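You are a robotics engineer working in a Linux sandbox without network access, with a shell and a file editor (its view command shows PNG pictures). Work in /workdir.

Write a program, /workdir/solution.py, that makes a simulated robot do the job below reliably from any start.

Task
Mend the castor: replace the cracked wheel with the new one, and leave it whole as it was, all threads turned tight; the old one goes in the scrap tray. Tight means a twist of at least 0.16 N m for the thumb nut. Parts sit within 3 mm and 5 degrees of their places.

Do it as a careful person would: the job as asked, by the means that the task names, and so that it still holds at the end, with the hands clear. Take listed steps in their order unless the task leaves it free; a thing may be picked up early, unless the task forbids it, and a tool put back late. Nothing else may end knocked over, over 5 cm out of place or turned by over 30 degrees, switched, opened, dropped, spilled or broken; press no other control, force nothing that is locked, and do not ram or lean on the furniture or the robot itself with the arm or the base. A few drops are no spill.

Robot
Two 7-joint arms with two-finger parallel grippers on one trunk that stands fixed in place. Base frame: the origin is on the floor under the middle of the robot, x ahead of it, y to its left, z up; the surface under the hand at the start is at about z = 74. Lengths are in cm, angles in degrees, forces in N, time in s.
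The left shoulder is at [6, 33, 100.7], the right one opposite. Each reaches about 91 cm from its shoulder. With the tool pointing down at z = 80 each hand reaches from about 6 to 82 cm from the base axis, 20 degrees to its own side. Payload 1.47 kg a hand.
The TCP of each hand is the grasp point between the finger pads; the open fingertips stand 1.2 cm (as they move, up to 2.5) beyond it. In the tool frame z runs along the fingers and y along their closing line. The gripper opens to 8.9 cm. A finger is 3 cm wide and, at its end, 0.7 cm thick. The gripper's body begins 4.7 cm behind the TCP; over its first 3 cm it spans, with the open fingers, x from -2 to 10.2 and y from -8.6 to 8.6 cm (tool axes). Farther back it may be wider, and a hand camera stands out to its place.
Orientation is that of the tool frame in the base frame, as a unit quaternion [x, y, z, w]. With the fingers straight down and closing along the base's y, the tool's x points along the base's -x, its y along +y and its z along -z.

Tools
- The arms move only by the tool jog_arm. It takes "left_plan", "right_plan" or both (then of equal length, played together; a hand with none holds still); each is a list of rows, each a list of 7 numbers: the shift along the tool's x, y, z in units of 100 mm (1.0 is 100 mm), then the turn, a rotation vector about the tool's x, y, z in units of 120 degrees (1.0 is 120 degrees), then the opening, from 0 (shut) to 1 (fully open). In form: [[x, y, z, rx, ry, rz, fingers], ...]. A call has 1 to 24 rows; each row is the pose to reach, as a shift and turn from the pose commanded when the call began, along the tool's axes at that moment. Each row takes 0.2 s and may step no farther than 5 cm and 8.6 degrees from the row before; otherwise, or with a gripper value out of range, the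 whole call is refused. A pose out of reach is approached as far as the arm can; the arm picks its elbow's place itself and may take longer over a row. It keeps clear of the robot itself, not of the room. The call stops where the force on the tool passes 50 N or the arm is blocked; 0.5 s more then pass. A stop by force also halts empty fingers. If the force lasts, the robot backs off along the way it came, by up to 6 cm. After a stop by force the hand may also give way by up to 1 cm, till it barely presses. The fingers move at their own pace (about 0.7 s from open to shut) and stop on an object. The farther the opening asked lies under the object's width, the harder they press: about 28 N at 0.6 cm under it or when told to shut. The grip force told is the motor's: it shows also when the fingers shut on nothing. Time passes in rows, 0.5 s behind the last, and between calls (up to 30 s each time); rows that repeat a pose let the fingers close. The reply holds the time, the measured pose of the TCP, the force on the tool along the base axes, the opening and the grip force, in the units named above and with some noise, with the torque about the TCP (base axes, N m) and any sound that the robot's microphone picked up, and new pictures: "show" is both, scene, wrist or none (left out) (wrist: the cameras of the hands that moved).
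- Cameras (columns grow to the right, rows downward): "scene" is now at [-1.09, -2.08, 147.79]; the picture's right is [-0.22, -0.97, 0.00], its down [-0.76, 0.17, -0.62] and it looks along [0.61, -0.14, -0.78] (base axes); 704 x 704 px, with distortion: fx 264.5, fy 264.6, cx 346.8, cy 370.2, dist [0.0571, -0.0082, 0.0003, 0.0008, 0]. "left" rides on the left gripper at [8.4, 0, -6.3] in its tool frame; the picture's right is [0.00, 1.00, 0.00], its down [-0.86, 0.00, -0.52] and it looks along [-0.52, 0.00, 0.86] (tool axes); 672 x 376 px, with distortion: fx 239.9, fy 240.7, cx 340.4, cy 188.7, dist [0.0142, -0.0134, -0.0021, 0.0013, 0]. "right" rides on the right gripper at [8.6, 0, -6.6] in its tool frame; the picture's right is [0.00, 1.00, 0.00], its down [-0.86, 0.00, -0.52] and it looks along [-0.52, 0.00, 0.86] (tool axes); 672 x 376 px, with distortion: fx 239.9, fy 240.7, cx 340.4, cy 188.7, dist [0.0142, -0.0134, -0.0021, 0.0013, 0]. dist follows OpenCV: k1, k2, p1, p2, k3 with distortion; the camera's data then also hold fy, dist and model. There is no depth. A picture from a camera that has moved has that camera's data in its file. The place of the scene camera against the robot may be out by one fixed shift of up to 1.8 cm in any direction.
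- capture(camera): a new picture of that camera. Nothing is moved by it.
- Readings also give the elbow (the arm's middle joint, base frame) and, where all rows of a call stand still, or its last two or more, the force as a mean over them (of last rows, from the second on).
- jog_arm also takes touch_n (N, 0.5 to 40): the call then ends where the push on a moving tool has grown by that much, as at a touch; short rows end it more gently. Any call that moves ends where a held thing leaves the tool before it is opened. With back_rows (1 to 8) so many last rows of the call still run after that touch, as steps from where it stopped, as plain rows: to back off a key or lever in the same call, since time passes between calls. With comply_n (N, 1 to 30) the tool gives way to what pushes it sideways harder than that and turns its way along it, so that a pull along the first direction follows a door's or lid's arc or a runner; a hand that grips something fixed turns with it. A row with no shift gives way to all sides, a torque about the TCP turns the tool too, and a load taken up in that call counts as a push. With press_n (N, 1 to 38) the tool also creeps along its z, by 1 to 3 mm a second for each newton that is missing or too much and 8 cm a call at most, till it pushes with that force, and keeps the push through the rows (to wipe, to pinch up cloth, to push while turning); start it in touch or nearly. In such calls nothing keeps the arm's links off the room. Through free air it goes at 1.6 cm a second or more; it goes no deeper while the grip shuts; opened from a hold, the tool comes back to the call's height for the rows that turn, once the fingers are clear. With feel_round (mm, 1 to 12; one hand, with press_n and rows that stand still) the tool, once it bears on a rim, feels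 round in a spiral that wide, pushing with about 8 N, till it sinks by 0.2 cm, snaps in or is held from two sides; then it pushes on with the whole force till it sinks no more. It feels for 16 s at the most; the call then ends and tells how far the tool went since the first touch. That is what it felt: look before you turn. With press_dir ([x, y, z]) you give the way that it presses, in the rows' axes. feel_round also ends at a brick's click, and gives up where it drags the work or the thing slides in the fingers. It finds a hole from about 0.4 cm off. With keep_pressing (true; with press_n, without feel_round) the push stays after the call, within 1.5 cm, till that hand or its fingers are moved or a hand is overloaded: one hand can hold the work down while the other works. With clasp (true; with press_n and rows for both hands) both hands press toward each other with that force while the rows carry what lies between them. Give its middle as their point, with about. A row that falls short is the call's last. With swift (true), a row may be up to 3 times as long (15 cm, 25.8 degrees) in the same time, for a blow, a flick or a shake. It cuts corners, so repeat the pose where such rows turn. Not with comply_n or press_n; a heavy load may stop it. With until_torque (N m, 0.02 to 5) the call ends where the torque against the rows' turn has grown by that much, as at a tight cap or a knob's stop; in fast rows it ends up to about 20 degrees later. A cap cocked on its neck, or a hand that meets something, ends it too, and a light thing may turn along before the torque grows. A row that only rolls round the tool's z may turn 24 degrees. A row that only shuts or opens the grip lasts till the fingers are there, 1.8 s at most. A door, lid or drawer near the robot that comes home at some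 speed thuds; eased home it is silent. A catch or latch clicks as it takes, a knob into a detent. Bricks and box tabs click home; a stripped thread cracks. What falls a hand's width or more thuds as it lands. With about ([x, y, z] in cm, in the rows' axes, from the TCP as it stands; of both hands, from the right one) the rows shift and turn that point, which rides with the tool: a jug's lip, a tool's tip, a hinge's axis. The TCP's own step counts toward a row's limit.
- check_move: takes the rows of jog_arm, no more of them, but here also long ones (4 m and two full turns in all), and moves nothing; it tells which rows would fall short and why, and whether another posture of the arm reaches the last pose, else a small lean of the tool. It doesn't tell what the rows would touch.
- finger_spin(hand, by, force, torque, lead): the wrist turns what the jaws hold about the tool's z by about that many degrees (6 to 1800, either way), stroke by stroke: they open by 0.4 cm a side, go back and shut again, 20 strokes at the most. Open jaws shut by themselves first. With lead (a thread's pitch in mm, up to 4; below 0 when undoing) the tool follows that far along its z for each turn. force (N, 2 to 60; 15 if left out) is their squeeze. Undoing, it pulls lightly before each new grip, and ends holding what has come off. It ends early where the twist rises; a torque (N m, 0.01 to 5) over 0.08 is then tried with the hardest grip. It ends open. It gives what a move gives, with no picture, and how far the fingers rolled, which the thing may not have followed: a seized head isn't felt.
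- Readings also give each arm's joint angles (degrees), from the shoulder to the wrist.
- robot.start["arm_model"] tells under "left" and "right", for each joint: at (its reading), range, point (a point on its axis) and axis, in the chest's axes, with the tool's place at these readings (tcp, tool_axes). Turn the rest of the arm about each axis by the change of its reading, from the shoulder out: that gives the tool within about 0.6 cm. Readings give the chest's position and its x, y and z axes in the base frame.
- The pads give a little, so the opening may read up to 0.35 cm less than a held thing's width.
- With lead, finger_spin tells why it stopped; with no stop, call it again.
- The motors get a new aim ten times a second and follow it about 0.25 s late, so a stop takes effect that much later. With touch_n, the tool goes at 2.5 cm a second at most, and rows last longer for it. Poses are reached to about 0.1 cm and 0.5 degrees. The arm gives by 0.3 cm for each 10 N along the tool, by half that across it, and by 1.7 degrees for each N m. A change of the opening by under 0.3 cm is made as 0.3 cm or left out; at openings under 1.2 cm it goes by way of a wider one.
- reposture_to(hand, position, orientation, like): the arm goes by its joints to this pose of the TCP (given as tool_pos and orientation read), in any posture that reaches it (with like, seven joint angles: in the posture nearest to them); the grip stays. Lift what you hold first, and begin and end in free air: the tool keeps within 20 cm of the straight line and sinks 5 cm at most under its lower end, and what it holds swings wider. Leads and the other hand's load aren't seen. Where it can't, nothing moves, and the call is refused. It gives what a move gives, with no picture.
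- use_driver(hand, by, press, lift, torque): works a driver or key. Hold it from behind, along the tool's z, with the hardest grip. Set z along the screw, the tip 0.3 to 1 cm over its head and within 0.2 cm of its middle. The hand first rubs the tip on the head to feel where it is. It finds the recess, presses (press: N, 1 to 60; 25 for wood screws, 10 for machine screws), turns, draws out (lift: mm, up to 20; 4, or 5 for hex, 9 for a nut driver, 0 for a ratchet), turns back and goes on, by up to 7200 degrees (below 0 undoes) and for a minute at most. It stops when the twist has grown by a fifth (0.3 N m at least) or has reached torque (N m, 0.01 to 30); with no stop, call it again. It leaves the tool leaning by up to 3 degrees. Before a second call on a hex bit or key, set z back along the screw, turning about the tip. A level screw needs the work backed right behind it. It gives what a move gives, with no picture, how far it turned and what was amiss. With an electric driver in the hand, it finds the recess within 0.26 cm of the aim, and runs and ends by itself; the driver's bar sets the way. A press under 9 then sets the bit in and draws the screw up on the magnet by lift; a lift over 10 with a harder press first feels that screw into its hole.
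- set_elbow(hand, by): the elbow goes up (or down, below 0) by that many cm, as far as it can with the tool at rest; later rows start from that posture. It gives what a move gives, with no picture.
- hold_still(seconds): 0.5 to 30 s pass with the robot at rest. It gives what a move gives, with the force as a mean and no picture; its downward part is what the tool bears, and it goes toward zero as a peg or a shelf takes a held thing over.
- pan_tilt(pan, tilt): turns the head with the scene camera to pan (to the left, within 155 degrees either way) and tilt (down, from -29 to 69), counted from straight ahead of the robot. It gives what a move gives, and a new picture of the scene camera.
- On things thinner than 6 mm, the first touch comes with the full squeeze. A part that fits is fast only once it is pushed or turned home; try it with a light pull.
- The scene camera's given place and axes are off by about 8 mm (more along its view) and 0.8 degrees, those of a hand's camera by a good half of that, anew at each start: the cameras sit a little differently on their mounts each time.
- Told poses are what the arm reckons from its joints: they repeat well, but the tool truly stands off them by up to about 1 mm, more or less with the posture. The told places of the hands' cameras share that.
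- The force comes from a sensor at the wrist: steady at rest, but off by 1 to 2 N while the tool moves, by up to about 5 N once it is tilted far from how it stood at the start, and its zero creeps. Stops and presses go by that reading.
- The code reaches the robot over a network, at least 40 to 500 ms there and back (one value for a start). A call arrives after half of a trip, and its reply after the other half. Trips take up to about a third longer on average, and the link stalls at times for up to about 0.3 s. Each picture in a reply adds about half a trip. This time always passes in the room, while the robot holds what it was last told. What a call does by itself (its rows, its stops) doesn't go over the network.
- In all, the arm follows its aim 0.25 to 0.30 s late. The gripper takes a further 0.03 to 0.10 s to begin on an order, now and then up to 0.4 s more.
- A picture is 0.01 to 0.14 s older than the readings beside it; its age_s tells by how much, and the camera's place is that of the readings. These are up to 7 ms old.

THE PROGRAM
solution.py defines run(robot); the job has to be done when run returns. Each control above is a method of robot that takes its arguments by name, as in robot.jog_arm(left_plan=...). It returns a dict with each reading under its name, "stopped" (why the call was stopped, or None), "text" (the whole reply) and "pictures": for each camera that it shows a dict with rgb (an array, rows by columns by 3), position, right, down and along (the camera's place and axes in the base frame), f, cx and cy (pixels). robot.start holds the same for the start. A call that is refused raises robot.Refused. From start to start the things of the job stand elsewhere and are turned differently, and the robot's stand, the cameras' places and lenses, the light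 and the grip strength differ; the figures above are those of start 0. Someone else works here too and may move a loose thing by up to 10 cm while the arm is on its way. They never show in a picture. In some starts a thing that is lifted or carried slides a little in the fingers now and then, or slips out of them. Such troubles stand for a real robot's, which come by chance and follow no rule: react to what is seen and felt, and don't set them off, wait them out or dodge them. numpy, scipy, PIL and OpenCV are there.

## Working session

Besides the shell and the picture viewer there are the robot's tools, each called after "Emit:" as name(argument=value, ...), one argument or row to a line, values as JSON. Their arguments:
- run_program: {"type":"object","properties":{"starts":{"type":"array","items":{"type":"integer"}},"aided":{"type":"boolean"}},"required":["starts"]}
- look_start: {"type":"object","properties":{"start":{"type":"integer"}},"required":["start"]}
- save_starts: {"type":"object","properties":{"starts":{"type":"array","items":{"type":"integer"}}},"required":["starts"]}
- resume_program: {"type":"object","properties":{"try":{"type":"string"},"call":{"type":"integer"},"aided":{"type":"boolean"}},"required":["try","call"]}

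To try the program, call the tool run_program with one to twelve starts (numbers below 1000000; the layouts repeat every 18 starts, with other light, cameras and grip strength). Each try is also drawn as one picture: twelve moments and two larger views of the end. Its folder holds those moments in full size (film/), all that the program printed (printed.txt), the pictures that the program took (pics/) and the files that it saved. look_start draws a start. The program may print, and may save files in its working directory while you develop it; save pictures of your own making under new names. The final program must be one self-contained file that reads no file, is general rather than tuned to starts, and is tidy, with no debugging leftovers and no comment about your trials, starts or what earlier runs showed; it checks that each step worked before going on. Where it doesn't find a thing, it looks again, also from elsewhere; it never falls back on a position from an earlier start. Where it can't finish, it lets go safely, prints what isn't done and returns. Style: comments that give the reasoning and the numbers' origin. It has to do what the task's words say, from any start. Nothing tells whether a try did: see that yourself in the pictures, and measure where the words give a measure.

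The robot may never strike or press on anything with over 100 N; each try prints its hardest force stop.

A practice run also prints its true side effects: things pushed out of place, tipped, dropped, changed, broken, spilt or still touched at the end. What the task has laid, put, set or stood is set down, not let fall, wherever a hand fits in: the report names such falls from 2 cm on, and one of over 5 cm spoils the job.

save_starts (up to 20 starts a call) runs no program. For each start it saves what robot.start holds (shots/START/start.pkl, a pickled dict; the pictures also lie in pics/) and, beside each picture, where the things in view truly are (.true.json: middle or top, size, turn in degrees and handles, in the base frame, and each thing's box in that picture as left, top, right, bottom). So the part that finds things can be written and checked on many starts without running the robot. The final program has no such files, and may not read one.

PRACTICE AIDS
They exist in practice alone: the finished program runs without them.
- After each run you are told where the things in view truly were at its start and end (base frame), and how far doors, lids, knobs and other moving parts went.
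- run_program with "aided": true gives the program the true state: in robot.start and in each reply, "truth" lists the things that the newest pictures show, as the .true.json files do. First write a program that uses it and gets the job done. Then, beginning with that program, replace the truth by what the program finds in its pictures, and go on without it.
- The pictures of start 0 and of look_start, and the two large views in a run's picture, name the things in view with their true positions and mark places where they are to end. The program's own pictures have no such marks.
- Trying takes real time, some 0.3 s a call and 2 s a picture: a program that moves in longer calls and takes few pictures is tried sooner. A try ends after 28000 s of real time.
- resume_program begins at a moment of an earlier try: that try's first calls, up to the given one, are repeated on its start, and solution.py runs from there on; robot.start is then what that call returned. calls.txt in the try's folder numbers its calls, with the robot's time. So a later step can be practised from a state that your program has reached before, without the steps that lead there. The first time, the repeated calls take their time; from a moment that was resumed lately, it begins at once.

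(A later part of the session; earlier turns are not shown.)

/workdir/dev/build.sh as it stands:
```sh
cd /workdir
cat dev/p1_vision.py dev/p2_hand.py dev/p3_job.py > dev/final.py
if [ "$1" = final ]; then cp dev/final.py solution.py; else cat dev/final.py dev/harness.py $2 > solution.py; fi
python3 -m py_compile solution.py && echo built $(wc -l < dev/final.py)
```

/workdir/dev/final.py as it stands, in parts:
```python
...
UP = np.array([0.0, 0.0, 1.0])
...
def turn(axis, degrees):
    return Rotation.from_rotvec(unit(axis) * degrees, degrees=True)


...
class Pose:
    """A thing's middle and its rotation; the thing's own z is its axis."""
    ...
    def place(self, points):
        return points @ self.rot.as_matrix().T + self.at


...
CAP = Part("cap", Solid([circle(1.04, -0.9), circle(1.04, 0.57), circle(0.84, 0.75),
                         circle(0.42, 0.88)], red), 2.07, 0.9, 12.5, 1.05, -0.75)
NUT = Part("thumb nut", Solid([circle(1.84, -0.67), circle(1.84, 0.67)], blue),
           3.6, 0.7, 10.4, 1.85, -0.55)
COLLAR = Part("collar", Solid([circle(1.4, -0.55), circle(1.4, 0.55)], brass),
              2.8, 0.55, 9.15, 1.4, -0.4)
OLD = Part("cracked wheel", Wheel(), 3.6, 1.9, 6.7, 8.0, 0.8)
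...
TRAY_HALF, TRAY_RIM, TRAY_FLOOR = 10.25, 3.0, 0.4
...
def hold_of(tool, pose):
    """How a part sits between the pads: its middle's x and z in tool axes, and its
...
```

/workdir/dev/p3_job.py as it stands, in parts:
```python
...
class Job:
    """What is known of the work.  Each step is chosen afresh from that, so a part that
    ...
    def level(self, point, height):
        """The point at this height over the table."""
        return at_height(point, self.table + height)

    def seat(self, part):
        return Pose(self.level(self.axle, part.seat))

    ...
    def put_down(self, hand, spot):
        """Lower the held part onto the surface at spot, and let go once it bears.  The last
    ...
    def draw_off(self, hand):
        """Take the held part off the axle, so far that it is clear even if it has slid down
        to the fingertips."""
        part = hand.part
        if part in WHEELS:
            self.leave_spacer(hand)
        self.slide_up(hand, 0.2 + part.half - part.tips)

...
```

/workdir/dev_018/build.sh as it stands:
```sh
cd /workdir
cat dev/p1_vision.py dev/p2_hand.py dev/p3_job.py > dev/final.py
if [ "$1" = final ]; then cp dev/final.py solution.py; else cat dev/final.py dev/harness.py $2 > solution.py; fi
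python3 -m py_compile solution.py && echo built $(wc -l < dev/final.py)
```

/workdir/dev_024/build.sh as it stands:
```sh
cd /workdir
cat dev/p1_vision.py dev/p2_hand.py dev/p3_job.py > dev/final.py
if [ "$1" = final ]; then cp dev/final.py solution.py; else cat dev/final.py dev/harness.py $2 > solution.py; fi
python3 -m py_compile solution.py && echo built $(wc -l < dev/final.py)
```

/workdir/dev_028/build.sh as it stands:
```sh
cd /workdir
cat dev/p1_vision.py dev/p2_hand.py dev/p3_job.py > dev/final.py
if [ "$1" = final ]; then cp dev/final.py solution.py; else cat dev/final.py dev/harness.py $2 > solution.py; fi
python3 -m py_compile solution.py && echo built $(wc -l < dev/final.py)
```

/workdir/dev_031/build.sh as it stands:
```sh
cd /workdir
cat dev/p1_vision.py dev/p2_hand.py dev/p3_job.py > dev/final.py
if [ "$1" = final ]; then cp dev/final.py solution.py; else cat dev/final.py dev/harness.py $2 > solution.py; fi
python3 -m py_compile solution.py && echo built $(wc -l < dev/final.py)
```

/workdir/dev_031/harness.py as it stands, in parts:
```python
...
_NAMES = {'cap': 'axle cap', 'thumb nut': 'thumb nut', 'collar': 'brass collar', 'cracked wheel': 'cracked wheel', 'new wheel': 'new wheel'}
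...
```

```bash
cd /workdir; cat > dev/x_resume2004.py <<'E'

_NAMES['spacer'] = 'axle spacer'
_init = Job.__init__
def _new_init(self, robot):
    st = {'arm_model': {'left': {'point': [[6.0, 33.0, 0.0]]}, 'right': {'point': [[6.0, -33.0, 0.0]]}}}
    st.update({k: v for k, v in robot.start.items() if k != 'pictures'})
    st['pictures'] = {h: robot.capture(camera=h)['pictures'][h] for h in ('left', 'right')}
    robot.start = st
    _init(self, robot); L, R = self.hands
    R.mount = np.array([-0.04, -4.37, -9.75, -0.09, 0.4, -1.06]); L.mount = np.array([0.51, -3.84, -10.2, -0.34, 0.4, -0.2])
    self.table = 73.99; self.axle = np.array([65.99, -4.95, 80.89]); self.worker = R
    self.stand = Pose(np.array([65.99, -4.95, 73.99]), turn(UP, -88)); self.tray = Pose(np.array([63.02, -36.06, 73.99]), turn(UP, 71))
    self.place = {COLLAR: Pose(np.array([44.5, -11.5, 74.5])), NUT: Pose(np.array([42.6, -19.6, 74.7])), CAP: Pose(np.array([49., -17, 74.9]))}
    if st['time'] < 362:
        R.opening = 0.0; R.part, R.hold = OLD, hold_of(R.pose, self.seat(OLD))
        self.draw_off(R); self.put_down(R, self.level(self.tray.at, TRAY_FLOOR)); self.unsure.add(OLD)
    else:
        self.place[OLD] = Pose(np.array([63.1, -36.0, 76.3]))
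Job.__init__ = _new_init
E
sh dev/build.sh dev dev/x_resume2004.py
```

```text
built 1497
```

Emit:
resume_program(
  try="031_start2004",
  call=85,
  aided=true,
)

```text
start 2004: the program ran to its end; ended at 919 s after 235 calls; force stops 0; side effects: none; picture: runs/037_start2004/film.png
truly, at the start (base frame, cm): new wheel middle [64.4, 33.8, 75.9], turned -23.0 degrees; brass collar middle [66.0, -5.0, 83.1], turned -90.0 degrees; thumb nut middle [66.0, -5.0, 84.4], turned -90.0 degrees; axle cap middle [66.0, -5.0, 86.5], turned -90.0 degrees; cracked wheel middle [66.0, -5.0, 80.7], turned -90.0 degrees; scrap tray top [63.0, -36.2, 74.4], turned -110.0 degrees; scrap tray middle [63.0, -36.2, 75.5], turned -110.0 degrees
truly, at the end (base frame, cm): axle spacer middle [66.0, -5.0, 78.2], turned -90.0 degrees; new wheel middle [66.1, -5.0, 80.7], turned -81.0 degrees; brass collar middle [66.0, -5.0, 83.1], turned -90.0 degrees; thumb nut middle [66.0, -5.0, 84.4], turned -76.0 degrees; axle cap middle [66.0, -5.0, 86.6], turned -89.0 degrees; cracked wheel middle [63.0, -36.1, 76.3], turned -118.0 degrees; scrap tray top [63.0, -36.2, 74.4], turned -110.0 degrees; scrap tray middle [63.0, -36.2, 75.5], turned -110.0 degrees
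Done: the castor is mended and the cracked wheel is in the tray.
snags: 1 ['60 t=462.0 SNAG in pick: the new wheel has left the fingers'] cpu 30 elbow (116.79, 0) tilts [0, 0, 0, 0, 0, 0]
```

Emit:
resume_program(
  try="031_start2004",
  call=102,
  aided=true,
)

```text
start 2004: the program ran to its end; ended at 492 s after 60 calls; force stops 0; side effects: none; picture: runs/038_start2004/film.png
truly, at the start (base frame, cm): new wheel middle [64.4, 33.8, 75.9], turned -23.0 degrees; brass collar middle [66.0, -5.0, 83.1], turned -90.0 degrees; thumb nut middle [66.0, -5.0, 84.4], turned -90.0 degrees; axle cap middle [66.0, -5.0, 86.5], turned -90.0 degrees; cracked wheel middle [66.0, -5.0, 80.7], turned -90.0 degrees; scrap tray top [63.0, -36.2, 74.4], turned -110.0 degrees; scrap tray middle [63.0, -36.2, 75.5], turned -110.0 degrees
truly, at the end (base frame, cm): axle spacer middle [71.4, -25.7, 75.1], turned 176.0 degrees; new wheel middle [66.0, -5.0, 79.5], turned -81.0 degrees; brass collar middle [44.5, -11.5, 74.5], turned -86.0 degrees; thumb nut middle [42.6, -19.6, 74.7], turned -92.0 degrees; axle cap middle [49.0, -17.0, 74.9], turned -95.0 degrees; cracked wheel middle [63.1, -36.0, 76.3], turned -118.0 degrees; scrap tray top [63.0, -36.2, 74.4], turned -110.0 degrees; scrap tray middle [63.0, -36.2, 75.5], turned -110.0 degrees
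Not done (the spacer has left the axle): the new wheel isn't fitted; the collar isn't fitted; the thumb nut isn't fitted; the cap isn't fitted
snags: 1 ['58 t=486.1 SNAG in put_on: the spacer has left the axle'] cpu 6 elbow (116.59, 50) tilts [90, 0, 0, 0, 0, 0]
```

```bash
cd /workdir; grep -A17 'leave_spacer' runs/037_start2004/log.txt | sed 's/T .*\(axle spac[^;]*\).*/T \1/' | cut -c1-220 | head -24; grep -E '^      T' runs/037_start2004/log.txt | head -5 | cut -c1-260
```

```text
> leave_spacer(right)
> slide_up(right, 0.48)
  3 364.6 jog_arm r {'touch_n': 10} p[66.07, -4.99, 92.24] F[0.1, 0.0, -1.8] w3.55 g27.6 J[12, 44, 22, 63, -16, 75, -82] 
  4 365.4 jog_arm r {'show': 'wrist'} p[66.07, -5.01, 92.21] F[0.2, 0.0, -2.0] w3.55 g27.8 J[12, 44, 22, 63, -16, 75, -82] 
      T new wheel [64.4, 33.8, 75.9] 0; brass col [44.5, -11.5, 74.5] 0; thumb nut [42.6, -19.6, 74.7] 0; axle cap [49.0, -17.0, 74.9] 0; cracked w [66.1, -5.0, 89.0] 0
< fit ([-0.0, -0.0, 0.06], 0.81)
HOLD 4 cracked wheel ok=True  hold [0.07, 3.22, 0.41] est Pose([66.05, -4.96, 88.99],tilt 0.1 yaw -65) err [-0.05, 0.04, -0.01] true tilt 0
> slide_up(right, 0.48)
  5 366.6 jog_arm r {'touch_n': 10} p[66.07, -5.01, 92.22] F[0.3, 0.1, -1.9] w3.55 g27.5 J[12, 44, 22, 63, -16, 75, -82] 
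  6 368.2 jog_arm r {'touch_n': 8} p[66.7, -4.68, 92.23] F[0.0, -0.1, -1.7] w3.55 g27.9 J[13, 46, 22, 60, -16, 77, -82] 
  7 369.0 jog_arm r  p[66.08, -5.04, 92.19] F[0.4, 0.0, -1.6] w3.55 g27.8 J[12, 44, 22, 63, -16, 75, -82] 
> slide_up(right, 1.30)
  8 370.2 jog_arm r {'touch_n': 10} p[66.04, -4.99, 93.0] F[0.4, -0.1, -2.0] w3.55 g27.9 J[12, 44, 22, 62, -16, 76, -82] 
> put_down(right, [63.02, -36.06, 74.39])
  9 373.3 jog_arm r  p[62.98, -36.13, 83.96] F[0.2, 0.0, -1.6] w3.55 g27.6 J[-15, 28, 13, 102, -8, 51, -85] 
  10 374.1 jog_arm r {'show': 'wrist'} p[63.0, -36.11, 83.99] F[0.0, 0.1, -1.7] w3.55 g27.8 J[-15, 28, 13, 102, -8, 51, -85] 
      T new wheel [64.4, 33.8, 75.9] 0; brass col [44.5, -11.5, 74.5] 0; thumb nut [42.6, -19.6, 74.7] 0; axle cap [49.0, -17.0, 74.9] 0; cracked w [63.0, -36.1, 80.8] 0
< fit ([-0.0, -0.0, -0.08], 0.80)
      T new wheel [64.4, 33.8, 75.9] 0; brass col [44.5, -11.5, 74.5] 0; thumb nut [42.6, -19.6, 74.7] 0; axle cap [49.0, -17.0, 74.9] 0; cracked w [66.0, -5.0, 80.7] 0
      T new wheel [64.4, 33.8, 75.9] 0; brass col [44.5, -11.5, 74.5] 0; thumb nut [42.6, -19.6, 74.7] 0; axle cap [49.0, -17.0, 74.9] 0; cracked w [66.0, -5.0, 80.7] 0
      T new wheel [64.4, 33.8, 75.9] 0; brass col [44.5, -11.5, 74.5] 0; thumb nut [42.6, -19.6, 74.7] 0; axle cap [49.0, -17.0, 74.9] 0; cracked w [66.1, -5.0, 89.0] 0
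      T new wheel [64.4, 33.8, 75.9] 0; brass col [44.5, -11.5, 74.5] 0; thumb nut [42.6, -19.6, 74.7] 0; axle cap [49.0, -17.0, 74.9] 0; cracked w [63.0, -36.1, 80.8] 0
      T axle spac [66.0, -5.0, 78.2] 0; new wheel [64.4, 33.8, 75.9] 0; brass col [44.5, -11.5, 74.5] 0; thumb nut [42.6, -19.6, 74.7] 0; axle cap [49.0, -17.0, 74.9] 0; cracked w [63.0, -36.1, 76.3] 0
```

```bash
cd /workdir; sh dev/build.sh final; rm -rf dev_031; cp -r dev dev_039; cp solution.py dev/solution_039.py; grep -c -E '_LOG|truth|_Spy' solution.py; md5sum solution.py
```

```text
built 1497
0
2be10490660829ca982ed6e58df53bae  solution.py
```

Emit:
run_program(
  starts=[3000,3001,3002,3003,3004,3005,3006,3007,3008,3009,3010,3011],
)

```text
start 3000: the program ran to its end; ended at 934 s after 305 calls; force stops 0; side effects: none; picture: runs/039_start3000/film.png
truly, at the start (base frame, cm): new wheel middle [62.4, 27.4, 75.9], turned 179.0 degrees; brass collar middle [66.0, 5.0, 83.1], turned -90.0 degrees; thumb nut middle [66.0, 5.0, 84.4], turned -90.0 degrees; axle cap middle [66.0, 5.0, 86.5], turned -90.0 degrees; cracked wheel middle [66.0, 5.0, 80.7], turned -90.0 degrees; scrap tray top [53.0, -23.7, 74.4], turned -60.0 degrees; scrap tray middle [53.0, -23.7, 75.5], turned -60.0 degrees
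truly, at the end (base frame, cm): new wheel middle [66.0, 4.9, 80.7], turned 160.0 degrees; brass collar middle [66.0, 5.0, 83.1], turned -90.0 degrees; thumb nut middle [66.0, 5.0, 84.4], turned 87.0 degrees; axle cap middle [66.0, 5.0, 86.5], turned -90.0 degrees; cracked wheel middle [53.0, -23.5, 76.3], turned -140.0 degrees; scrap tray top [53.0, -23.7, 74.4], turned -60.0 degrees; scrap tray middle [53.0, -23.7, 75.5], turned -60.0 degrees
Done: the castor is mended and the cracked wheel is in the tray.

start 3001: the program ran to its end; ended at 924 s after 305 calls; force stops 0; side effects: none; picture: runs/039_start3001/film.png
truly, at the start (base frame, cm): new wheel middle [52.0, 25.5, 75.9], turned -15.0 degrees; brass collar middle [61.0, 10.0, 83.1], turned -90.0 degrees; thumb nut middle [61.0, 10.0, 84.4], turned -90.0 degrees; axle cap middle [61.0, 10.0, 86.5], turned -90.0 degrees; cracked wheel middle [61.0, 10.0, 80.7], turned -90.0 degrees; scrap tray top [57.2, -19.5, 74.4], turned -84.0 degrees
truly, at the end (base frame, cm): new wheel middle [61.1, 10.0, 80.7], turned -28.0 degrees; brass collar middle [61.1, 10.0, 83.1], turned -89.0 degrees; thumb nut middle [61.0, 10.0, 84.4], turned 84.0 degrees; axle cap middle [61.0, 10.0, 86.5], turned -90.0 degrees; cracked wheel middle [57.3, -19.4, 76.3], turned -144.0 degrees; scrap tray top [57.2, -19.5, 74.4], turned -84.0 degrees; lid middle [93.0, -46.0, 89.3], turned -105.0 degrees; scrap tray middle [57.2, -19.5, 75.5], turned -84.0 degrees
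Done: the castor is mended and the cracked wheel is in the tray.

start 3002: the program ran to its end; ended at 882 s after 305 calls; force stops 0; side effects: none; picture: runs/039_start3002/film.png
truly, at the start (base frame, cm): new wheel middle [55.4, 27.7, 75.9], turned 167.0 degrees; brass collar middle [61.0, 5.0, 83.1], turned -90.0 degrees; thumb nut middle [61.0, 5.0, 84.4], turned -90.0 degrees; axle cap middle [61.0, 5.0, 86.5], turned -90.0 degrees; cracked wheel middle [61.0, 5.0, 80.7], turned -90.0 degrees; scrap tray top [53.7, -29.1, 74.4], turned -72.0 degrees; scrap tray middle [53.7, -29.1, 75.5], turned -72.0 degrees
truly, at the end (base frame, cm): new wheel middle [61.0, 5.0, 80.7], turned 146.0 degrees; brass collar middle [61.0, 5.0, 83.1], turned -88.0 degrees; thumb nut middle [61.0, 5.0, 84.4], turned 93.0 degrees; axle cap middle [61.0, 5.0, 86.5], turned -89.0 degrees; cracked wheel middle [53.6, -29.1, 76.3], turned -149.0 degrees; scrap tray top [53.7, -29.1, 74.4], turned -72.0 degrees; scrap tray middle [53.7, -29.1, 75.5], turned -72.0 degrees; lid middle [93.0, -51.0, 89.3], turned -105.0 degrees
Done: the castor is mended and the cracked wheel is in the tray.

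start 3003: the program ran to its end; ended at 1141 s after 443 calls; force stops 0; side effects: none; picture: runs/039_start3003/film.png
truly, at the start (base frame, cm): new wheel middle [51.4, 25.0, 75.9], turned -89.0 degrees; brass collar middle [71.0, 10.0, 83.1], turned -90.0 degrees; thumb nut middle [71.0, 10.0, 84.4], turned -90.0 degrees; axle cap middle [71.0, 10.0, 86.5], turned -90.0 degrees; cracked wheel middle [71.0, 10.0, 80.7], turned -90.0 degrees; scrap tray top [69.5, -23.5, 74.4], turned -119.0 degrees
truly, at the end (base frame, cm): new wheel middle [71.0, 10.0, 80.7], turned -97.0 degrees; brass collar middle [71.0, 10.0, 83.1], turned -40.0 degrees; thumb nut middle [71.0, 10.0, 84.4], turned 93.0 degrees; axle cap middle [71.0, 10.0, 86.6], turned -89.0 degrees; cracked wheel middle [69.5, -23.4, 76.3], turned -142.0 degrees; scrap tray top [69.5, -23.5, 74.4], turned -119.0 degrees; scrap tray middle [69.5, -23.5, 75.5], turned -119.0 degrees
Setback: the fingers shut to 1.95 cm, not on the cracked wheel.
Setback: the collar has left the fingers.
Done: the castor is mended and the cracked wheel is in the tray.

start 3004: the program ran to its end; ended at 907 s after 309 calls; force stops 0; side effects: none; picture: runs/039_start3004/film.png
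truly, at the start (base frame, cm): new wheel middle [58.0, 24.5, 75.9], turned -115.0 degrees; brass collar middle [66.0, 5.0, 83.1], turned -90.0 degrees; thumb nut middle [66.0, 5.0, 84.4], turned -90.0 degrees; axle cap middle [66.0, 5.0, 86.5], turned -90.0 degrees; cracked wheel middle [66.0, 5.0, 80.7], turned -90.0 degrees; scrap tray top [76.5, -25.6, 74.4], turned -117.0 degrees
truly, at the end (base frame, cm): new wheel middle [66.0, 5.0, 80.7], turned -130.0 degrees; brass collar middle [66.0, 5.0, 83.1], turned -89.0 degrees; thumb nut middle [66.0, 5.0, 84.4], turned 95.0 degrees; axle cap middle [66.0, 5.0, 86.5], turned -91.0 degrees; cracked wheel middle [76.5, -25.5, 76.3], turned 129.0 degrees; scrap tray top [76.5, -25.6, 74.4], turned -117.0 degrees
Done: the castor is mended and the cracked wheel is in the tray.

start 3005: the program ran to its end; ended at 910 s after 306 calls; force stops 0; side effects: none; picture: runs/039_start3005/film.png
truly, at the start (base frame, cm): new wheel middle [58.3, 21.4, 75.9], turned -103.0 degrees; brass collar middle [66.0, 0.0, 83.1], turned -90.0 degrees; thumb nut middle [66.0, 0.0, 84.4], turned -90.0 degrees; axle cap middle [66.0, 0.0, 86.5], turned -90.0 degrees; cracked wheel middle [66.0, 0.0, 80.7], turned -90.0 degrees; scrap tray top [63.9, -36.0, 74.4], turned -90.0 degrees
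truly, at the end (base frame, cm): new wheel middle [66.0, 0.0, 80.7], turned -120.0 degrees; brass collar middle [66.0, 0.0, 83.1], turned -87.0 degrees; thumb nut middle [66.0, 0.0, 84.4], turned 99.0 degrees; axle cap middle [66.0, 0.0, 86.5], turned -90.0 degrees; cracked wheel middle [63.9, -36.0, 76.3], turned -148.0 degrees; scrap tray top [63.9, -36.0, 74.4], turned -90.0 degrees; scrap tray middle [63.9, -36.0, 75.5], turned -90.0 degrees
Done: the castor is mended and the cracked wheel is in the tray.

start 3006: the program ran to its end; ended at 889 s after 275 calls; force stops 0; side effects: none; picture: runs/039_start3006/film.png
truly, at the start (base frame, cm): new wheel middle [47.6, 14.4, 75.9], turned -88.0 degrees; brass collar middle [66.0, -5.0, 83.1], turned -90.0 degrees; thumb nut middle [66.0, -5.0, 84.4], turned -90.0 degrees; axle cap middle [66.0, -5.0, 86.5], turned -90.0 degrees; cracked wheel middle [66.0, -5.0, 80.7], turned -90.0 degrees; scrap tray top [65.8, -37.1, 74.4], turned -71.0 degrees
truly, at the end (base frame, cm): new wheel middle [66.0, -5.0, 80.7], turned -112.0 degrees; brass collar middle [66.0, -5.0, 83.1], turned -91.0 degrees; thumb nut middle [66.0, -5.0, 84.4], turned -84.0 degrees; axle cap middle [66.0, -5.0, 86.5], turned -89.0 degrees; cracked wheel middle [65.8, -37.1, 76.3], turned -119.0 degrees; scrap tray top [65.8, -37.1, 74.4], turned -71.0 degrees; scrap tray middle [65.8, -37.1, 75.5], turned -71.0 degrees
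Done: the castor is mended and the cracked wheel is in the tray.

start 3007: the program ran to its end; ended at 901 s after 305 calls; force stops 0; side effects: none; picture: runs/039_start3007/film.png
truly, at the start (base frame, cm): new wheel middle [67.7, 34.4, 75.9], turned -79.0 degrees; brass collar middle [66.0, 10.0, 83.1], turned -90.0 degrees; thumb nut middle [66.0, 10.0, 84.4], turned -90.0 degrees; axle cap middle [66.0, 10.0, 86.5], turned -90.0 degrees; cracked wheel middle [66.0, 10.0, 80.7], turned -90.0 degrees; scrap tray top [65.9, -26.3, 74.4], turned -100.0 degrees
truly, at the end (base frame, cm): new wheel middle [66.0, 10.0, 80.7], turned -101.0 degrees; brass collar middle [66.1, 10.0, 83.1], turned -83.0 degrees; thumb nut middle [66.0, 10.0, 84.4], turned 85.0 degrees; axle cap middle [66.0, 10.0, 86.5], turned -91.0 degrees; cracked wheel middle [65.9, -26.2, 76.3], turned -145.0 degrees; scrap tray top [65.9, -26.3, 74.4], turned -100.0 degrees; scrap tray middle [65.9, -26.3, 75.5], turned -100.0 degrees
Done: the castor is mended and the cracked wheel is in the tray.

start 3008: the program ran to its end; ended at 897 s after 325 calls; force stops 0; side effects: none; picture: runs/039_start3008/film.png
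truly, at the start (base frame, cm): new wheel middle [62.3, 24.0, 75.9], turned -29.0 degrees; brass collar middle [61.0, -10.0, 83.1], turned -90.0 degrees; thumb nut middle [61.0, -10.0, 84.4], turned -90.0 degrees; axle cap middle [61.0, -10.0, 86.5], turned -90.0 degrees; cracked wheel middle [61.0, -10.0, 80.7], turned -90.0 degrees; scrap tray top [50.3, -43.8, 74.4], turned -85.0 degrees
truly, at the end (base frame, cm): axle spacer middle [61.0, -10.0, 78.2], turned -90.0 degrees; new wheel middle [61.0, -10.0, 80.7], turned -87.0 degrees; thumb nut middle [61.0, -10.0, 84.4], turned -149.0 degrees; axle cap middle [61.0, -10.0, 86.5], turned -90.0 degrees; cracked wheel middle [50.3, -43.8, 76.3], turned -126.0 degrees; scrap tray top [50.3, -43.8, 74.4], turned -85.0 degrees; scrap tray middle [50.3, -43.8, 75.5], turned -85.0 degrees
Setback: the thumb nut has left the fingers.
Done: the castor is mended and the cracked wheel is in the tray.

start 3009: the program ran to its end; ended at 1006 s after 356 calls; force stops 0; side effects: none; picture: runs/039_start3009/film.png
truly, at the start (base frame, cm): new wheel middle [60.1, 16.4, 75.9], turned -167.0 degrees; brass collar middle [61.0, -5.0, 83.1], turned -90.0 degrees; thumb nut middle [61.0, -5.0, 84.4], turned -90.0 degrees; axle cap middle [61.0, -5.0, 86.5], turned -90.0 degrees; cracked wheel middle [61.0, -5.0, 80.7], turned -90.0 degrees; scrap tray top [47.9, -34.2, 74.4], turned -115.0 degrees; scrap tray middle [47.9, -34.2, 75.5], turned -115.0 degrees
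truly, at the end (base frame, cm): axle spacer middle [61.0, -5.0, 78.2], turned -90.0 degrees; new wheel middle [61.0, -5.0, 80.7], turned 147.0 degrees; brass collar middle [61.0, -5.0, 83.1], turned -90.0 degrees; thumb nut middle [61.0, -5.0, 84.4], turned -85.0 degrees; axle cap middle [61.0, -5.0, 86.5], turned -27.0 degrees; cracked wheel middle [47.9, -34.0, 76.3], turned -119.0 degrees; scrap tray top [47.9, -34.2, 74.4], turned -115.0 degrees; scrap tray middle [47.9, -34.2, 75.5], turned -115.0 degrees; lid middle [93.0, -61.0, 89.3], turned -105.0 degrees
Setback: the cap has left the fingers.
Done: the castor is mended and the cracked wheel is in the tray.

start 3010: the program ran to its end; ended at 958 s after 303 calls; force stops 0; side effects: none; picture: runs/039_start3010/film.png
truly, at the start (base frame, cm): new wheel middle [58.0, 24.0, 75.9], turned 97.0 degrees; brass collar middle [61.0, 0.0, 83.1], turned -90.0 degrees; thumb nut middle [61.0, 0.0, 84.4], turned -90.0 degrees; axle cap middle [61.0, 0.0, 86.5], turned -90.0 degrees; cracked wheel middle [61.0, 0.0, 80.7], turned -90.0 degrees; scrap tray top [58.1, -31.6, 74.4], turned -100.0 degrees
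truly, at the end (base frame, cm): new wheel middle [61.0, 0.0, 80.7], turned 75.0 degrees; brass collar middle [61.0, 0.0, 83.1], turned -87.0 degrees; thumb nut middle [61.0, 0.0, 84.4], turned 92.0 degrees; axle cap middle [61.0, 0.0, 86.5], turned -90.0 degrees; cracked wheel middle [58.2, -31.4, 76.3], turned -153.0 degrees; scrap tray top [58.1, -31.6, 74.4], turned -100.0 degrees; scrap tray middle [58.1, -31.6, 75.5], turned -100.0 degrees; lid middle [93.0, -56.0, 89.3], turned -105.0 degrees
Done: the castor is mended and the cracked wheel is in the tray.

start 3011: the program ran to its end; ended at 884 s after 300 calls; force stops 0; side effects: none; picture: runs/039_start3011/film.png
truly, at the start (base frame, cm): new wheel middle [64.1, 17.9, 75.9], turned -100.0 degrees; brass collar middle [66.0, -5.0, 83.1], turned -90.0 degrees; thumb nut middle [66.0, -5.0, 84.4], turned -90.0 degrees; axle cap middle [66.0, -5.0, 86.5], turned -90.0 degrees; cracked wheel middle [66.0, -5.0, 80.7], turned -90.0 degrees; scrap tray top [52.8, -32.0, 74.4], turned -123.0 degrees
truly, at the end (base frame, cm): axle spacer middle [66.0, -5.0, 78.2], turned -90.0 degrees; new wheel middle [66.0, -5.0, 80.7], turned -142.0 degrees; brass collar middle [66.0, -5.0, 83.1], turned -90.0 degrees; thumb nut middle [66.0, -5.0, 84.4], turned -73.0 degrees; axle cap middle [66.0, -5.0, 86.5], turned -90.0 degrees; cracked wheel middle [52.8, -32.0, 76.3], turned -114.0 degrees; scrap tray top [52.8, -32.0, 74.4], turned -123.0 degrees; scrap tray middle [52.8, -32.0, 75.5], turned -123.0 degrees
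Done: the castor is mended and the cracked wheel is in the tray.
```

```bash
cd /workdir && md5sum solution.py dev/solution_039.py && wc -l solution.py && ls runs | tail -15 && ls runs/039_start3008
```

```text
2be10490660829ca982ed6e58df53bae  solution.py
2be10490660829ca982ed6e58df53bae  dev/solution_039.py
1497 solution.py
036_start2004
037_start2004
038_start2004
039_start3000
039_start3001
039_start3002
039_start3003
039_start3004
039_start3005
039_start3006
039_start3007
039_start3008
039_start3009
039_start3010
039_start3011
calls.txt
film
film.png
pics
printed.txt
solution.py
```

```bash
cd /workdir && cat runs/039_start3008/printed.txt | tail -40
```

```text
Setback: the thumb nut has left the fingers.
Done: the castor is mended and the cracked wheel is in the tray.
```

View /workdir/runs/039_start3008/film.png

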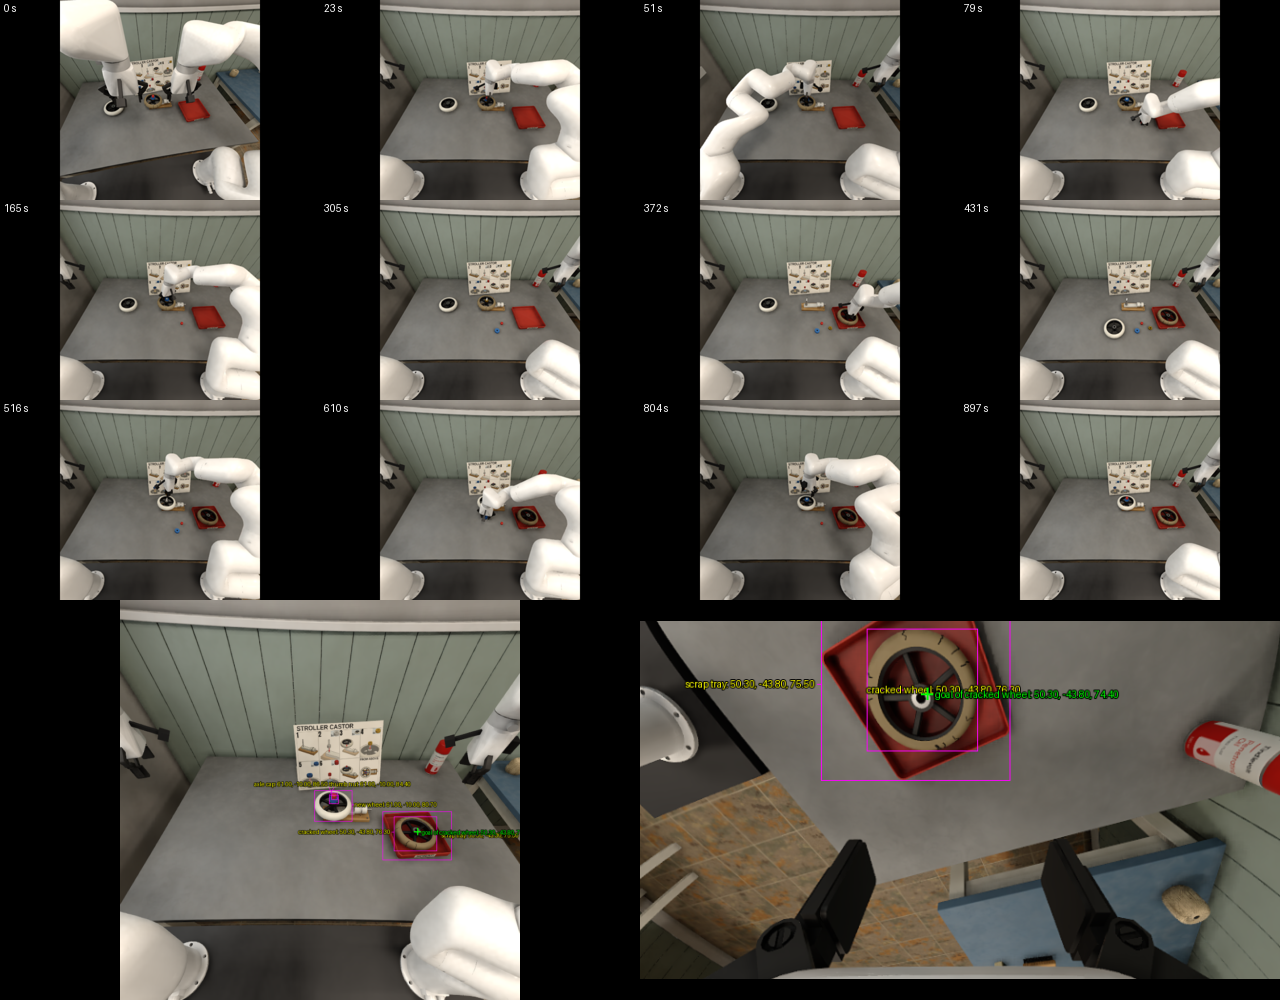

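```bash
cd /workdir && sed -n 1,420p solution.py
```

```text
"""Mend the castor: strip the axle, scrap the cracked wheel, and build it up again.

From the bottom up the axle carries a spacer (which stays), the wheel, a brass
collar, a blue thumb nut and a red push-on cap, as the leaflet shows.  Every part
is found by fitting its outline to the pictures of the hand cameras, which are
first calibrated on the work itself.  Lengths are in cm, angles in degrees.
"""
from contextlib import suppress
from dataclasses import dataclass
from itertools import product

import cv2
import numpy as np
from scipy.ndimage import gaussian_filter1d, map_coordinates
from scipy.optimize import least_squares
from scipy.spatial.transform import Rotation

UP = np.array([0.0, 0.0, 1.0])
TABLE = 74.0  # The task's rough figure; a touch on the cap replaces it.


class Snag(Exception):
    """A step didn't work out; the state is looked at afresh and the step redone."""


class Lost(Exception):
    """A part can't be found anywhere, so the job can't be finished."""


def unit(v):
    return np.asarray(v, float) / np.linalg.norm(v)


def turn(axis, degrees):
    return Rotation.from_rotvec(unit(axis) * degrees, degrees=True)


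def heading(v):
    return np.degrees(np.arctan2(v[1], v[0]))


def apart(a, b):
    """The distance of two points seen from above."""
    return float(np.hypot(a[0] - b[0], a[1] - b[1]))


def at_height(point, z):
    return np.array([point[0], point[1], z], float)


@dataclass
class Pose:
    """A thing's middle and its rotation; the thing's own z is its axis."""
    at: np.ndarray
    rot: Rotation = Rotation.identity()

    @property
    def axis(self):
        return self.rot.apply(UP)

    @property
    def tilt(self):
        return float(np.degrees(np.arccos(np.clip(self.axis[2], -1, 1))))

    def place(self, points):
        return points @ self.rot.as_matrix().T + self.at


# ---------------------------------------------------------------------- pictures

class View:
    """A picture, balanced so that the table is neutral grey, and its camera."""

    def __init__(self, picture, origin=None, mount=np.zeros(6)):
        rgb = picture["rgb"].astype(np.float32)
        few = rgb[::4, ::4].reshape(-1, 3)
        high = few.max(1)
        # Most pixels that are nearly grey, and neither black nor burnt out, are the table's.
        grey = few[(few.min(1) > 0.7 * high) & (high > 50) & (high < 240)]
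        self.rgb = rgb * (120 / np.median(grey, axis=0)) if len(grey) else rgb
        self.origin = np.array(picture["position"] if origin is None else origin, float)
        self.told_axes = Rotation.from_matrix(
            np.column_stack([picture["right"], picture["down"], picture["along"]]))
        self.focal = np.array([picture["f"], picture.get("fy", picture["f"])])
        self.middle = np.array([picture["cx"], picture["cy"]])
        self.dist = np.array(picture.get("dist", np.zeros(5)), float)
        self.set_mount(mount)

    def set_mount(self, mount):
        """mount: the lens's offset from the origin, then its twist, in camera axes."""
        self.at = self.origin + self.told_axes.apply(mount[:3])
        self.axes = (self.told_axes * Rotation.from_rotvec(mount[3:], degrees=True)).as_matrix()

    def project(self, points):
        local = (points - self.at) @ self.axes
        depth = np.maximum(local[..., 2], 1e-3)
        x, y = local[..., 0] / depth, local[..., 1] / depth
        k1, k2, p1, p2, k3 = self.dist
        r2 = np.minimum(x * x + y * y, 4.0)  # The lens model folds back beyond the corners.
        gain = 1 + r2 * (k1 + r2 * (k2 + r2 * k3))
        u = x * gain + 2 * p1 * x * y + p2 * (r2 + 2 * x * x)
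        v = y * gain + 2 * p2 * x * y + p1 * (r2 + 2 * y * y)
        return np.stack([u, v], -1) * self.focal + self.middle

    def ray(self, pixel):
        seen = (np.array(pixel, float) - self.middle) / self.focal
        x, y = cv2.undistortPoints(seen.reshape(1, 1, 2), np.eye(3), self.dist)[0, 0]
        return self.axes @ unit([x, y, 1.0])

    def colours(self, pixels):
        """The colours at these pixels; NaN outside the picture."""
        where = [pixels[..., 1], pixels[..., 0]]
        return np.stack([map_coordinates(self.rgb[..., c], where, order=1, cval=np.nan)
                         for c in range(3)], -1)

    def plan(self, grid, z):
        """The picture as seen from straight above, for things at height z."""
        return self.colours(self.project(grid.points(z)))


class Grid:
    """A rectangle in square cells; level, unless it is slanted about its middle."""

    def __init__(self, low, high, cell, slant=Rotation.identity()):
        self.cell, self.slant = cell, slant
        self.x, self.y = np.meshgrid(np.arange(low[0], high[0], cell),
                                     np.arange(low[1], high[1], cell), indexing="ij")

    def points(self, z):
        x, y = self.x.mean(), self.y.mean()
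        flat = np.dstack([self.x - x, self.y - y, np.zeros_like(self.x)])
        return Pose(np.array([x, y, z]), self.slant).place(flat)

    def away(self, point):
        return np.hypot(self.x - point[0], self.y - point[1])

    def best(self, score, z):
        cell = np.unravel_index(np.argmax(score), score.shape)
        return self.points(z)[cell], float(score[cell])


def tint(strong, weak, ratio):
    """How far one channel outweighs another; from 1 on a pixel has the colour.  Each ratio
    lies between the thing's own and that of its surroundings.  Ratios hold in the
    fingers' shadow too, and the added 8 keeps the grain of black out."""
    return np.log((strong + 8) / (weak + 8)) / np.log(ratio)


def red(c):
    return tint(c[..., 0], np.maximum(c[..., 2], 2 * c[..., 1] - c[..., 2]), 1.5)


def blue(c):
    return tint(c[..., 2], c[..., 0], 1.45)


def brass(c):
    return tint(c[..., 1], c[..., 2], 1.9)  # Brass has 2.3 or more, the wooden base 1.6.


def wood(c):
    return np.minimum(tint(c[..., 0], c[..., 2], 2.0), tint(c[..., 1], c[..., 2], 1.4))


def bare(c):
    """The table top, in light or in soft shadow."""
    low, high = c.min(-1), c.max(-1)
    return (low > 0.85 * high) & (low > 65) & (high < 175)


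# ------------------------------------------------------------------------ shapes

def circle(radius, z, count=40):
    angle = np.arange(count) * 2 * np.pi / count
    return np.column_stack([radius * np.cos(angle), radius * np.sin(angle), np.full(count, z)])


def find_edges(view, pixels, normals, width, suits):
    """Search up to width px along each normal for the sharpest change of colour
    that suits(colour 2 px inside, colour 2 px outside).  Gives places and hits."""
    along = np.arange(-width - 2.5, width + 2.6, 0.5)
    line = view.colours(pixels[:, None] + normals[:, None] * along[:, None])
    line = gaussian_filter1d(line, 1.0, axis=1, mode="nearest")
    change = np.linalg.norm(line[:, 5:-3] - line[:, 3:-5], axis=2)
    before, here, after = change[:, :-2], change[:, 1:-1], change[:, 2:]
    peak = (here >= before) & (here >= after) & (here > 4)  # Less than 4 levels is grain.
    score = np.where(peak & suits(line[:, 1:-9], line[:, 9:-1]), here, 0)
    best = np.arange(len(pixels)), score.argmax(1)
    # The top of the parabola through the peak gives a tenth of a pixel.
    bend = np.minimum(before[best] - 2 * here[best] + after[best], -1e-6)
    shift = along[5:-5][best[1]] + 0.25 * (before[best] - after[best]) / bend
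    return pixels + normals * shift[:, None], score[best] > 0


class Solid:
    """A convex thing of one colour, known by its outline."""

    def __init__(self, corners, hue):
        self.corners, self.hue = np.vstack(corners), hue

    def marks(self, view, pose, width):
        """Points of the outline (own axes), where they show, normals, and hits."""
        pixels = view.project(pose.place(self.corners))
        hull = cv2.convexHull(pixels.astype(np.float32), returnPoints=False)[:, 0]
        start, end = hull, np.roll(hull, -1)
        sides = pixels[end] - pixels[start]
        lengths = np.maximum(np.linalg.norm(sides, axis=1), 1e-9)
        run = np.cumsum(lengths)
        count = int(np.clip(run[-1] / 2, 24, 160))
        way = (np.arange(count) + 0.5) * run[-1] / count
        side = np.searchsorted(run, way)
        rest = ((run[side] - way) / lengths[side])[:, None]
        points = self.corners[start[side]] * rest + self.corners[end[side]] * (1 - rest)
        normals = sides[side][:, ::-1] * [1, -1] / lengths[side][:, None]
        seen, hit = find_edges(view, view.project(pose.place(points)), normals, width, self.edge)
        return points, seen, normals, hit

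    def edge(self, inner, outer):
        """Outside, the colour is gone; or it is black, into which the colour bleeds."""
        black = outer.max(-1) < np.minimum(40, 0.45 * inner.max(-1))
        within = self.hue(inner)
        return (within > 0.7) & (black | (self.hue(outer) < np.minimum(1, within - 0.4)))


class Pinched(Solid):
    """A small part between the pads.  Its flanks blend with their reflection there and
    are left out.  It lies in shadow, which sets the red cap off from the red tray."""

    def marks(self, view, pose, width):
        marks = super().marks(view, pose, width)
        return [column[np.abs(marks[2][:, 0]) < 0.7] for column in marks]

    def edge(self, inner, outer):
        before_tray = (self.hue is red) & (red(inner) > 1) & (outer[..., 0] > 1.6 * inner[..., 0])
        return super().edge(inner, outer) | before_tray


class Wheel:
    """A wheel, known by the circle where tyre and black rim meet, and by the steel
    bearing in its black hub.  The figures are from calibrated close-ups."""
    RIM, BEARING, TOP = 6.03, 1.33, 1.88

    def __init__(self, bearing=True):
        self.circles = [(circle(self.RIM, self.TOP, 120), self.tyre_edge)]
        if bearing:
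            self.circles.append((circle(self.BEARING, self.TOP, 40), self.bearing_edge))

    @staticmethod
    def tyre_edge(inner, outer):
        """Black inside; outside white or tan, but neither the nut's blue nor the tray's red."""
        return ((outer[..., 0] > 1.8 * inner[..., 0] + 10) & (inner.max(-1) < 85)
                & (outer[..., 0] > 0.9 * outer[..., 2]) & (outer[..., 1] > 0.7 * outer[..., 0]))

    @staticmethod
    def bearing_edge(inner, outer):
        return inner.min(-1) > 1.3 * outer.max(-1) + 3

    def marks(self, view, pose, width):
        found = []
        for points, suits in self.circles:
            pixels = view.project(pose.place(points))
            ahead = np.roll(pixels, -1, 0) - np.roll(pixels, 1, 0)
            normals = ahead[:, ::-1] * [1, -1] / (np.linalg.norm(ahead, axis=1)[:, None] + 1e-9)
            normals *= np.sign(((pixels - pixels.mean(0)) * normals).sum())
            seen, hit = find_edges(view, pixels, normals, width, suits)
            found.append((points, seen, normals, hit))
        return [np.concatenate(column) for column in zip(*found)]


def fit(views, model, start, spread, widths=(10, 5, 2.5, 2)):
    """Adjust the numbers x, from start, till the shapes that model(x) lists as
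    (shape, pose) lie on their edges in all views.  spread tells how far off each
    number may be at the start.  Gives x and the share of the outlines that agree
    to about a pixel."""
    start = np.array(start, float)

    def misses(x, marks):
        poses = [pose for _, pose in model(x)]
        return np.concatenate([
            ((view.project(poses[k].place(points[hit])) - seen[hit]) * normals[hit]).sum(1)
            for view, k, (points, seen, normals, hit) in marks])

    def costs(x, marks, scale):
        """Stray edges count for little (Cauchy's loss); what was known counts in full."""
        miss = misses(x, marks) / scale
        return np.append(np.sign(miss) * scale * np.sqrt(np.log1p(miss ** 2)), (x - start) / spread)

    x = start
    for width in widths:
        marks = [(view, k, shape.marks(view, pose, width))
                 for k, (shape, pose) in enumerate(model(x)) for view in views]
        x = least_squares(costs, x, args=(marks, max(0.5, width / 4)), max_nfev=15).x
    total = sum(len(mark[0]) for _, _, mark in marks)
    return x, float(np.exp(-0.5 * misses(x, marks) ** 2).sum() / total)


def fit_pose(views, shape, guess, shift, lean, widths=(10, 5, 2.5, 2)):
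    """Fit one thing near a guess; shift (x, y, z) and lean tell what is uncertain."""
    def pose(x):
        return Pose(guess.at + x[:3], guess.rot * Rotation.from_rotvec([*x[3:], 0], degrees=True))

    x, share = fit(views, lambda x: [(shape, pose(x))], np.zeros(5), [*shift, lean, lean], widths)
    return pose(x), share


@dataclass(eq=False)
class Part:
    """One of the castor's loose parts."""
    name: str
    shape: object
    width: float   # Where the fingers take it.
    half: float    # Half its height.
    seat: float    # Its middle over the table when it is fitted.
    radius: float  # Its size on the table.
    tips: float    # The fingertips' place along its axis, from its middle.

    @property
    def held_shape(self):
        return Pinched(self.shape.corners, self.shape.hue) if isinstance(self.shape, Solid) else self.shape

    @property
    def lies(self):
        """The ways in which a small part may come to rest."""
        yaws = range(0, 360 if self is CAP else 180, 45)
        sides = [turn(UP, yaw) * turn([0, 1, 0], 90) for yaw in yaws]
        return [Rotation.identity(), *sides] + [turn([0, 1, 0], 180)] * (self is CAP)


# Sizes are measured in close-ups and by touch.  Small parts are taken with the tips
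# 1.5 mm over their underside; wheels by the hub, 1.5 mm over the spokes.
CAP = Part("cap", Solid([circle(1.04, -0.9), circle(1.04, 0.57), circle(0.84, 0.75),
                         circle(0.42, 0.88)], red), 2.07, 0.9, 12.5, 1.05, -0.75)
NUT = Part("thumb nut", Solid([circle(1.84, -0.67), circle(1.84, 0.67)], blue),
           3.6, 0.7, 10.4, 1.85, -0.55)
COLLAR = Part("collar", Solid([circle(1.4, -0.55), circle(1.4, 0.55)], brass),
              2.8, 0.55, 9.15, 1.4, -0.4)
OLD = Part("cracked wheel", Wheel(), 3.6, 1.9, 6.7, 8.0, 0.8)
NEW = Part("new wheel", Wheel(), 3.6, 1.9, 6.7, 8.0, 0.8)
COVERED_WHEEL = Wheel(bearing=False)
AXLE_TOP = 12.6  # Over the table.
SPACER = 1.2     # Its height; the wheel rests on it.
PITCH = 1.5      # mm; the nut rises by this much for each turn.


def slab(half, first, last, z):
    """Points all over a level rectangle."""
    return np.array(list(product(np.linspace(first, last, 16), np.linspace(-half, half, 7), [z])))


# The castor's stand, with x from the axle along the fork: its wooden board, and all tops.
BOARD = slab(4.1, -4.1, 16.7, 1.8)
STAND = np.vstack([BOARD, slab(1.8, -1.8, 10, 3.6), slab(2.2, 10, 15.2, 6.3),
                   *(circle(0.5, z, 4) for z in np.linspace(4.6, AXLE_TOP, 9))])


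def rounded_square(half, z, corner=1.2):
    arc = circle(corner, z, 16)
    arc[:, :2] += np.sign(arc[:, :2].round(6)) * (half - corner)
    return arc


TRAY_HALF, TRAY_RIM, TRAY_FLOOR = 10.25, 3.0, 0.4
TRAY = Solid([rounded_square(TRAY_HALF, TRAY_RIM), rounded_square(TRAY_HALF - 0.3, 0.0)], red)


# ------------------------------------------------------------ rough search for things

def ring_score(view, grid, z, part):
    """How well a ring of this wheel's tyre round a dark rim, topped at z, fits each cell."""
    plan = np.nan_to_num(view.plan(grid, z)).astype(np.float32)
    light = np.log(plan[..., 0] + 20)
    warmth = (plan[..., 0] - plan[..., 2]) / (plan[..., 0] + 20)

    def round_about(layer, radius):
        return np.array([cv2.warpAffine(layer, np.array([[1, 0, -y], [0, 1, -x]]), layer.shape[::-1],
                                        borderMode=cv2.BORDER_REPLICATE)
                         for x, y, _ in circle(radius / grid.cell, 0, 16)])

    # The lower quartile round the ring forgives a finger in the way, but not a mere arc.
    contrast = np.quantile(round_about(light, 6.6) - round_about(light, 5.4), 0.25, axis=0)
    tan = np.median(round_about(warmth, 6.7), axis=0) > 0.15  # The old tyre; the new is white.
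    return np.where(tan == (part is OLD), contrast, 0)


def spot_wheel(view, grids, tops, part):
    """The pose of a wheel whose top lies in one of these grids, at one of these heights, or None."""
    at, score, slant = max(((*grid.best(ring_score(view, grid, top, part), top), grid.slant)
                            for grid, top in product(grids, tops)), key=lambda found: found[1])
    # A tyre is nearly twice as light as its rim, which scores 0.6; half of that will do.
    return Pose(at - part.half * slant.apply(UP), slant) if score > 0.3 else None


def spot_stand(views, foot):
    """The stand's turn about the axle's foot that puts the rim of its board on most wood
    and least bare table."""
    rim = BOARD[abs(BOARD[:, 1]) > 2.5] * [1, 0.85, 1]

    def votes(pose):
        colours = np.vstack([view.colours(view.project(pose.place(rim))) for view in views])
        return np.sum(wood(colours) > 1) - np.sum(bare(colours))

    return max((Pose(foot, turn(UP, yaw)) for yaw in range(0, 360, 2)), key=votes)


def spot_tray(view, grid, table):
    """The square of the tray's size that covers most red and least bare table."""
    plan = view.plan(grid, table + TRAY_RIM)
    votes = (red(plan) > 1).astype(np.float32) - bare(plan)
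    size = int(3 * TRAY_HALF / grid.cell) | 1
    found = []
    for yaw in range(0, 90, 6):
        corners = turn(UP, yaw).apply(rounded_square(TRAY_HALF, 0))[:, 1::-1] / grid.cell + size // 2
        mask = np.zeros((size, size), np.float32)
        cv2.fillConvexPoly(mask, corners.round().astype(np.int32), 1)
        score = cv2.filter2D(votes, -1, mask / mask.sum(), borderType=cv2.BORDER_CONSTANT)
        middle, share = grid.best(score, table)
        found.append((Pose(middle, turn(UP, yaw)), share))
    return max(found, key=lambda pair: pair[1])
```

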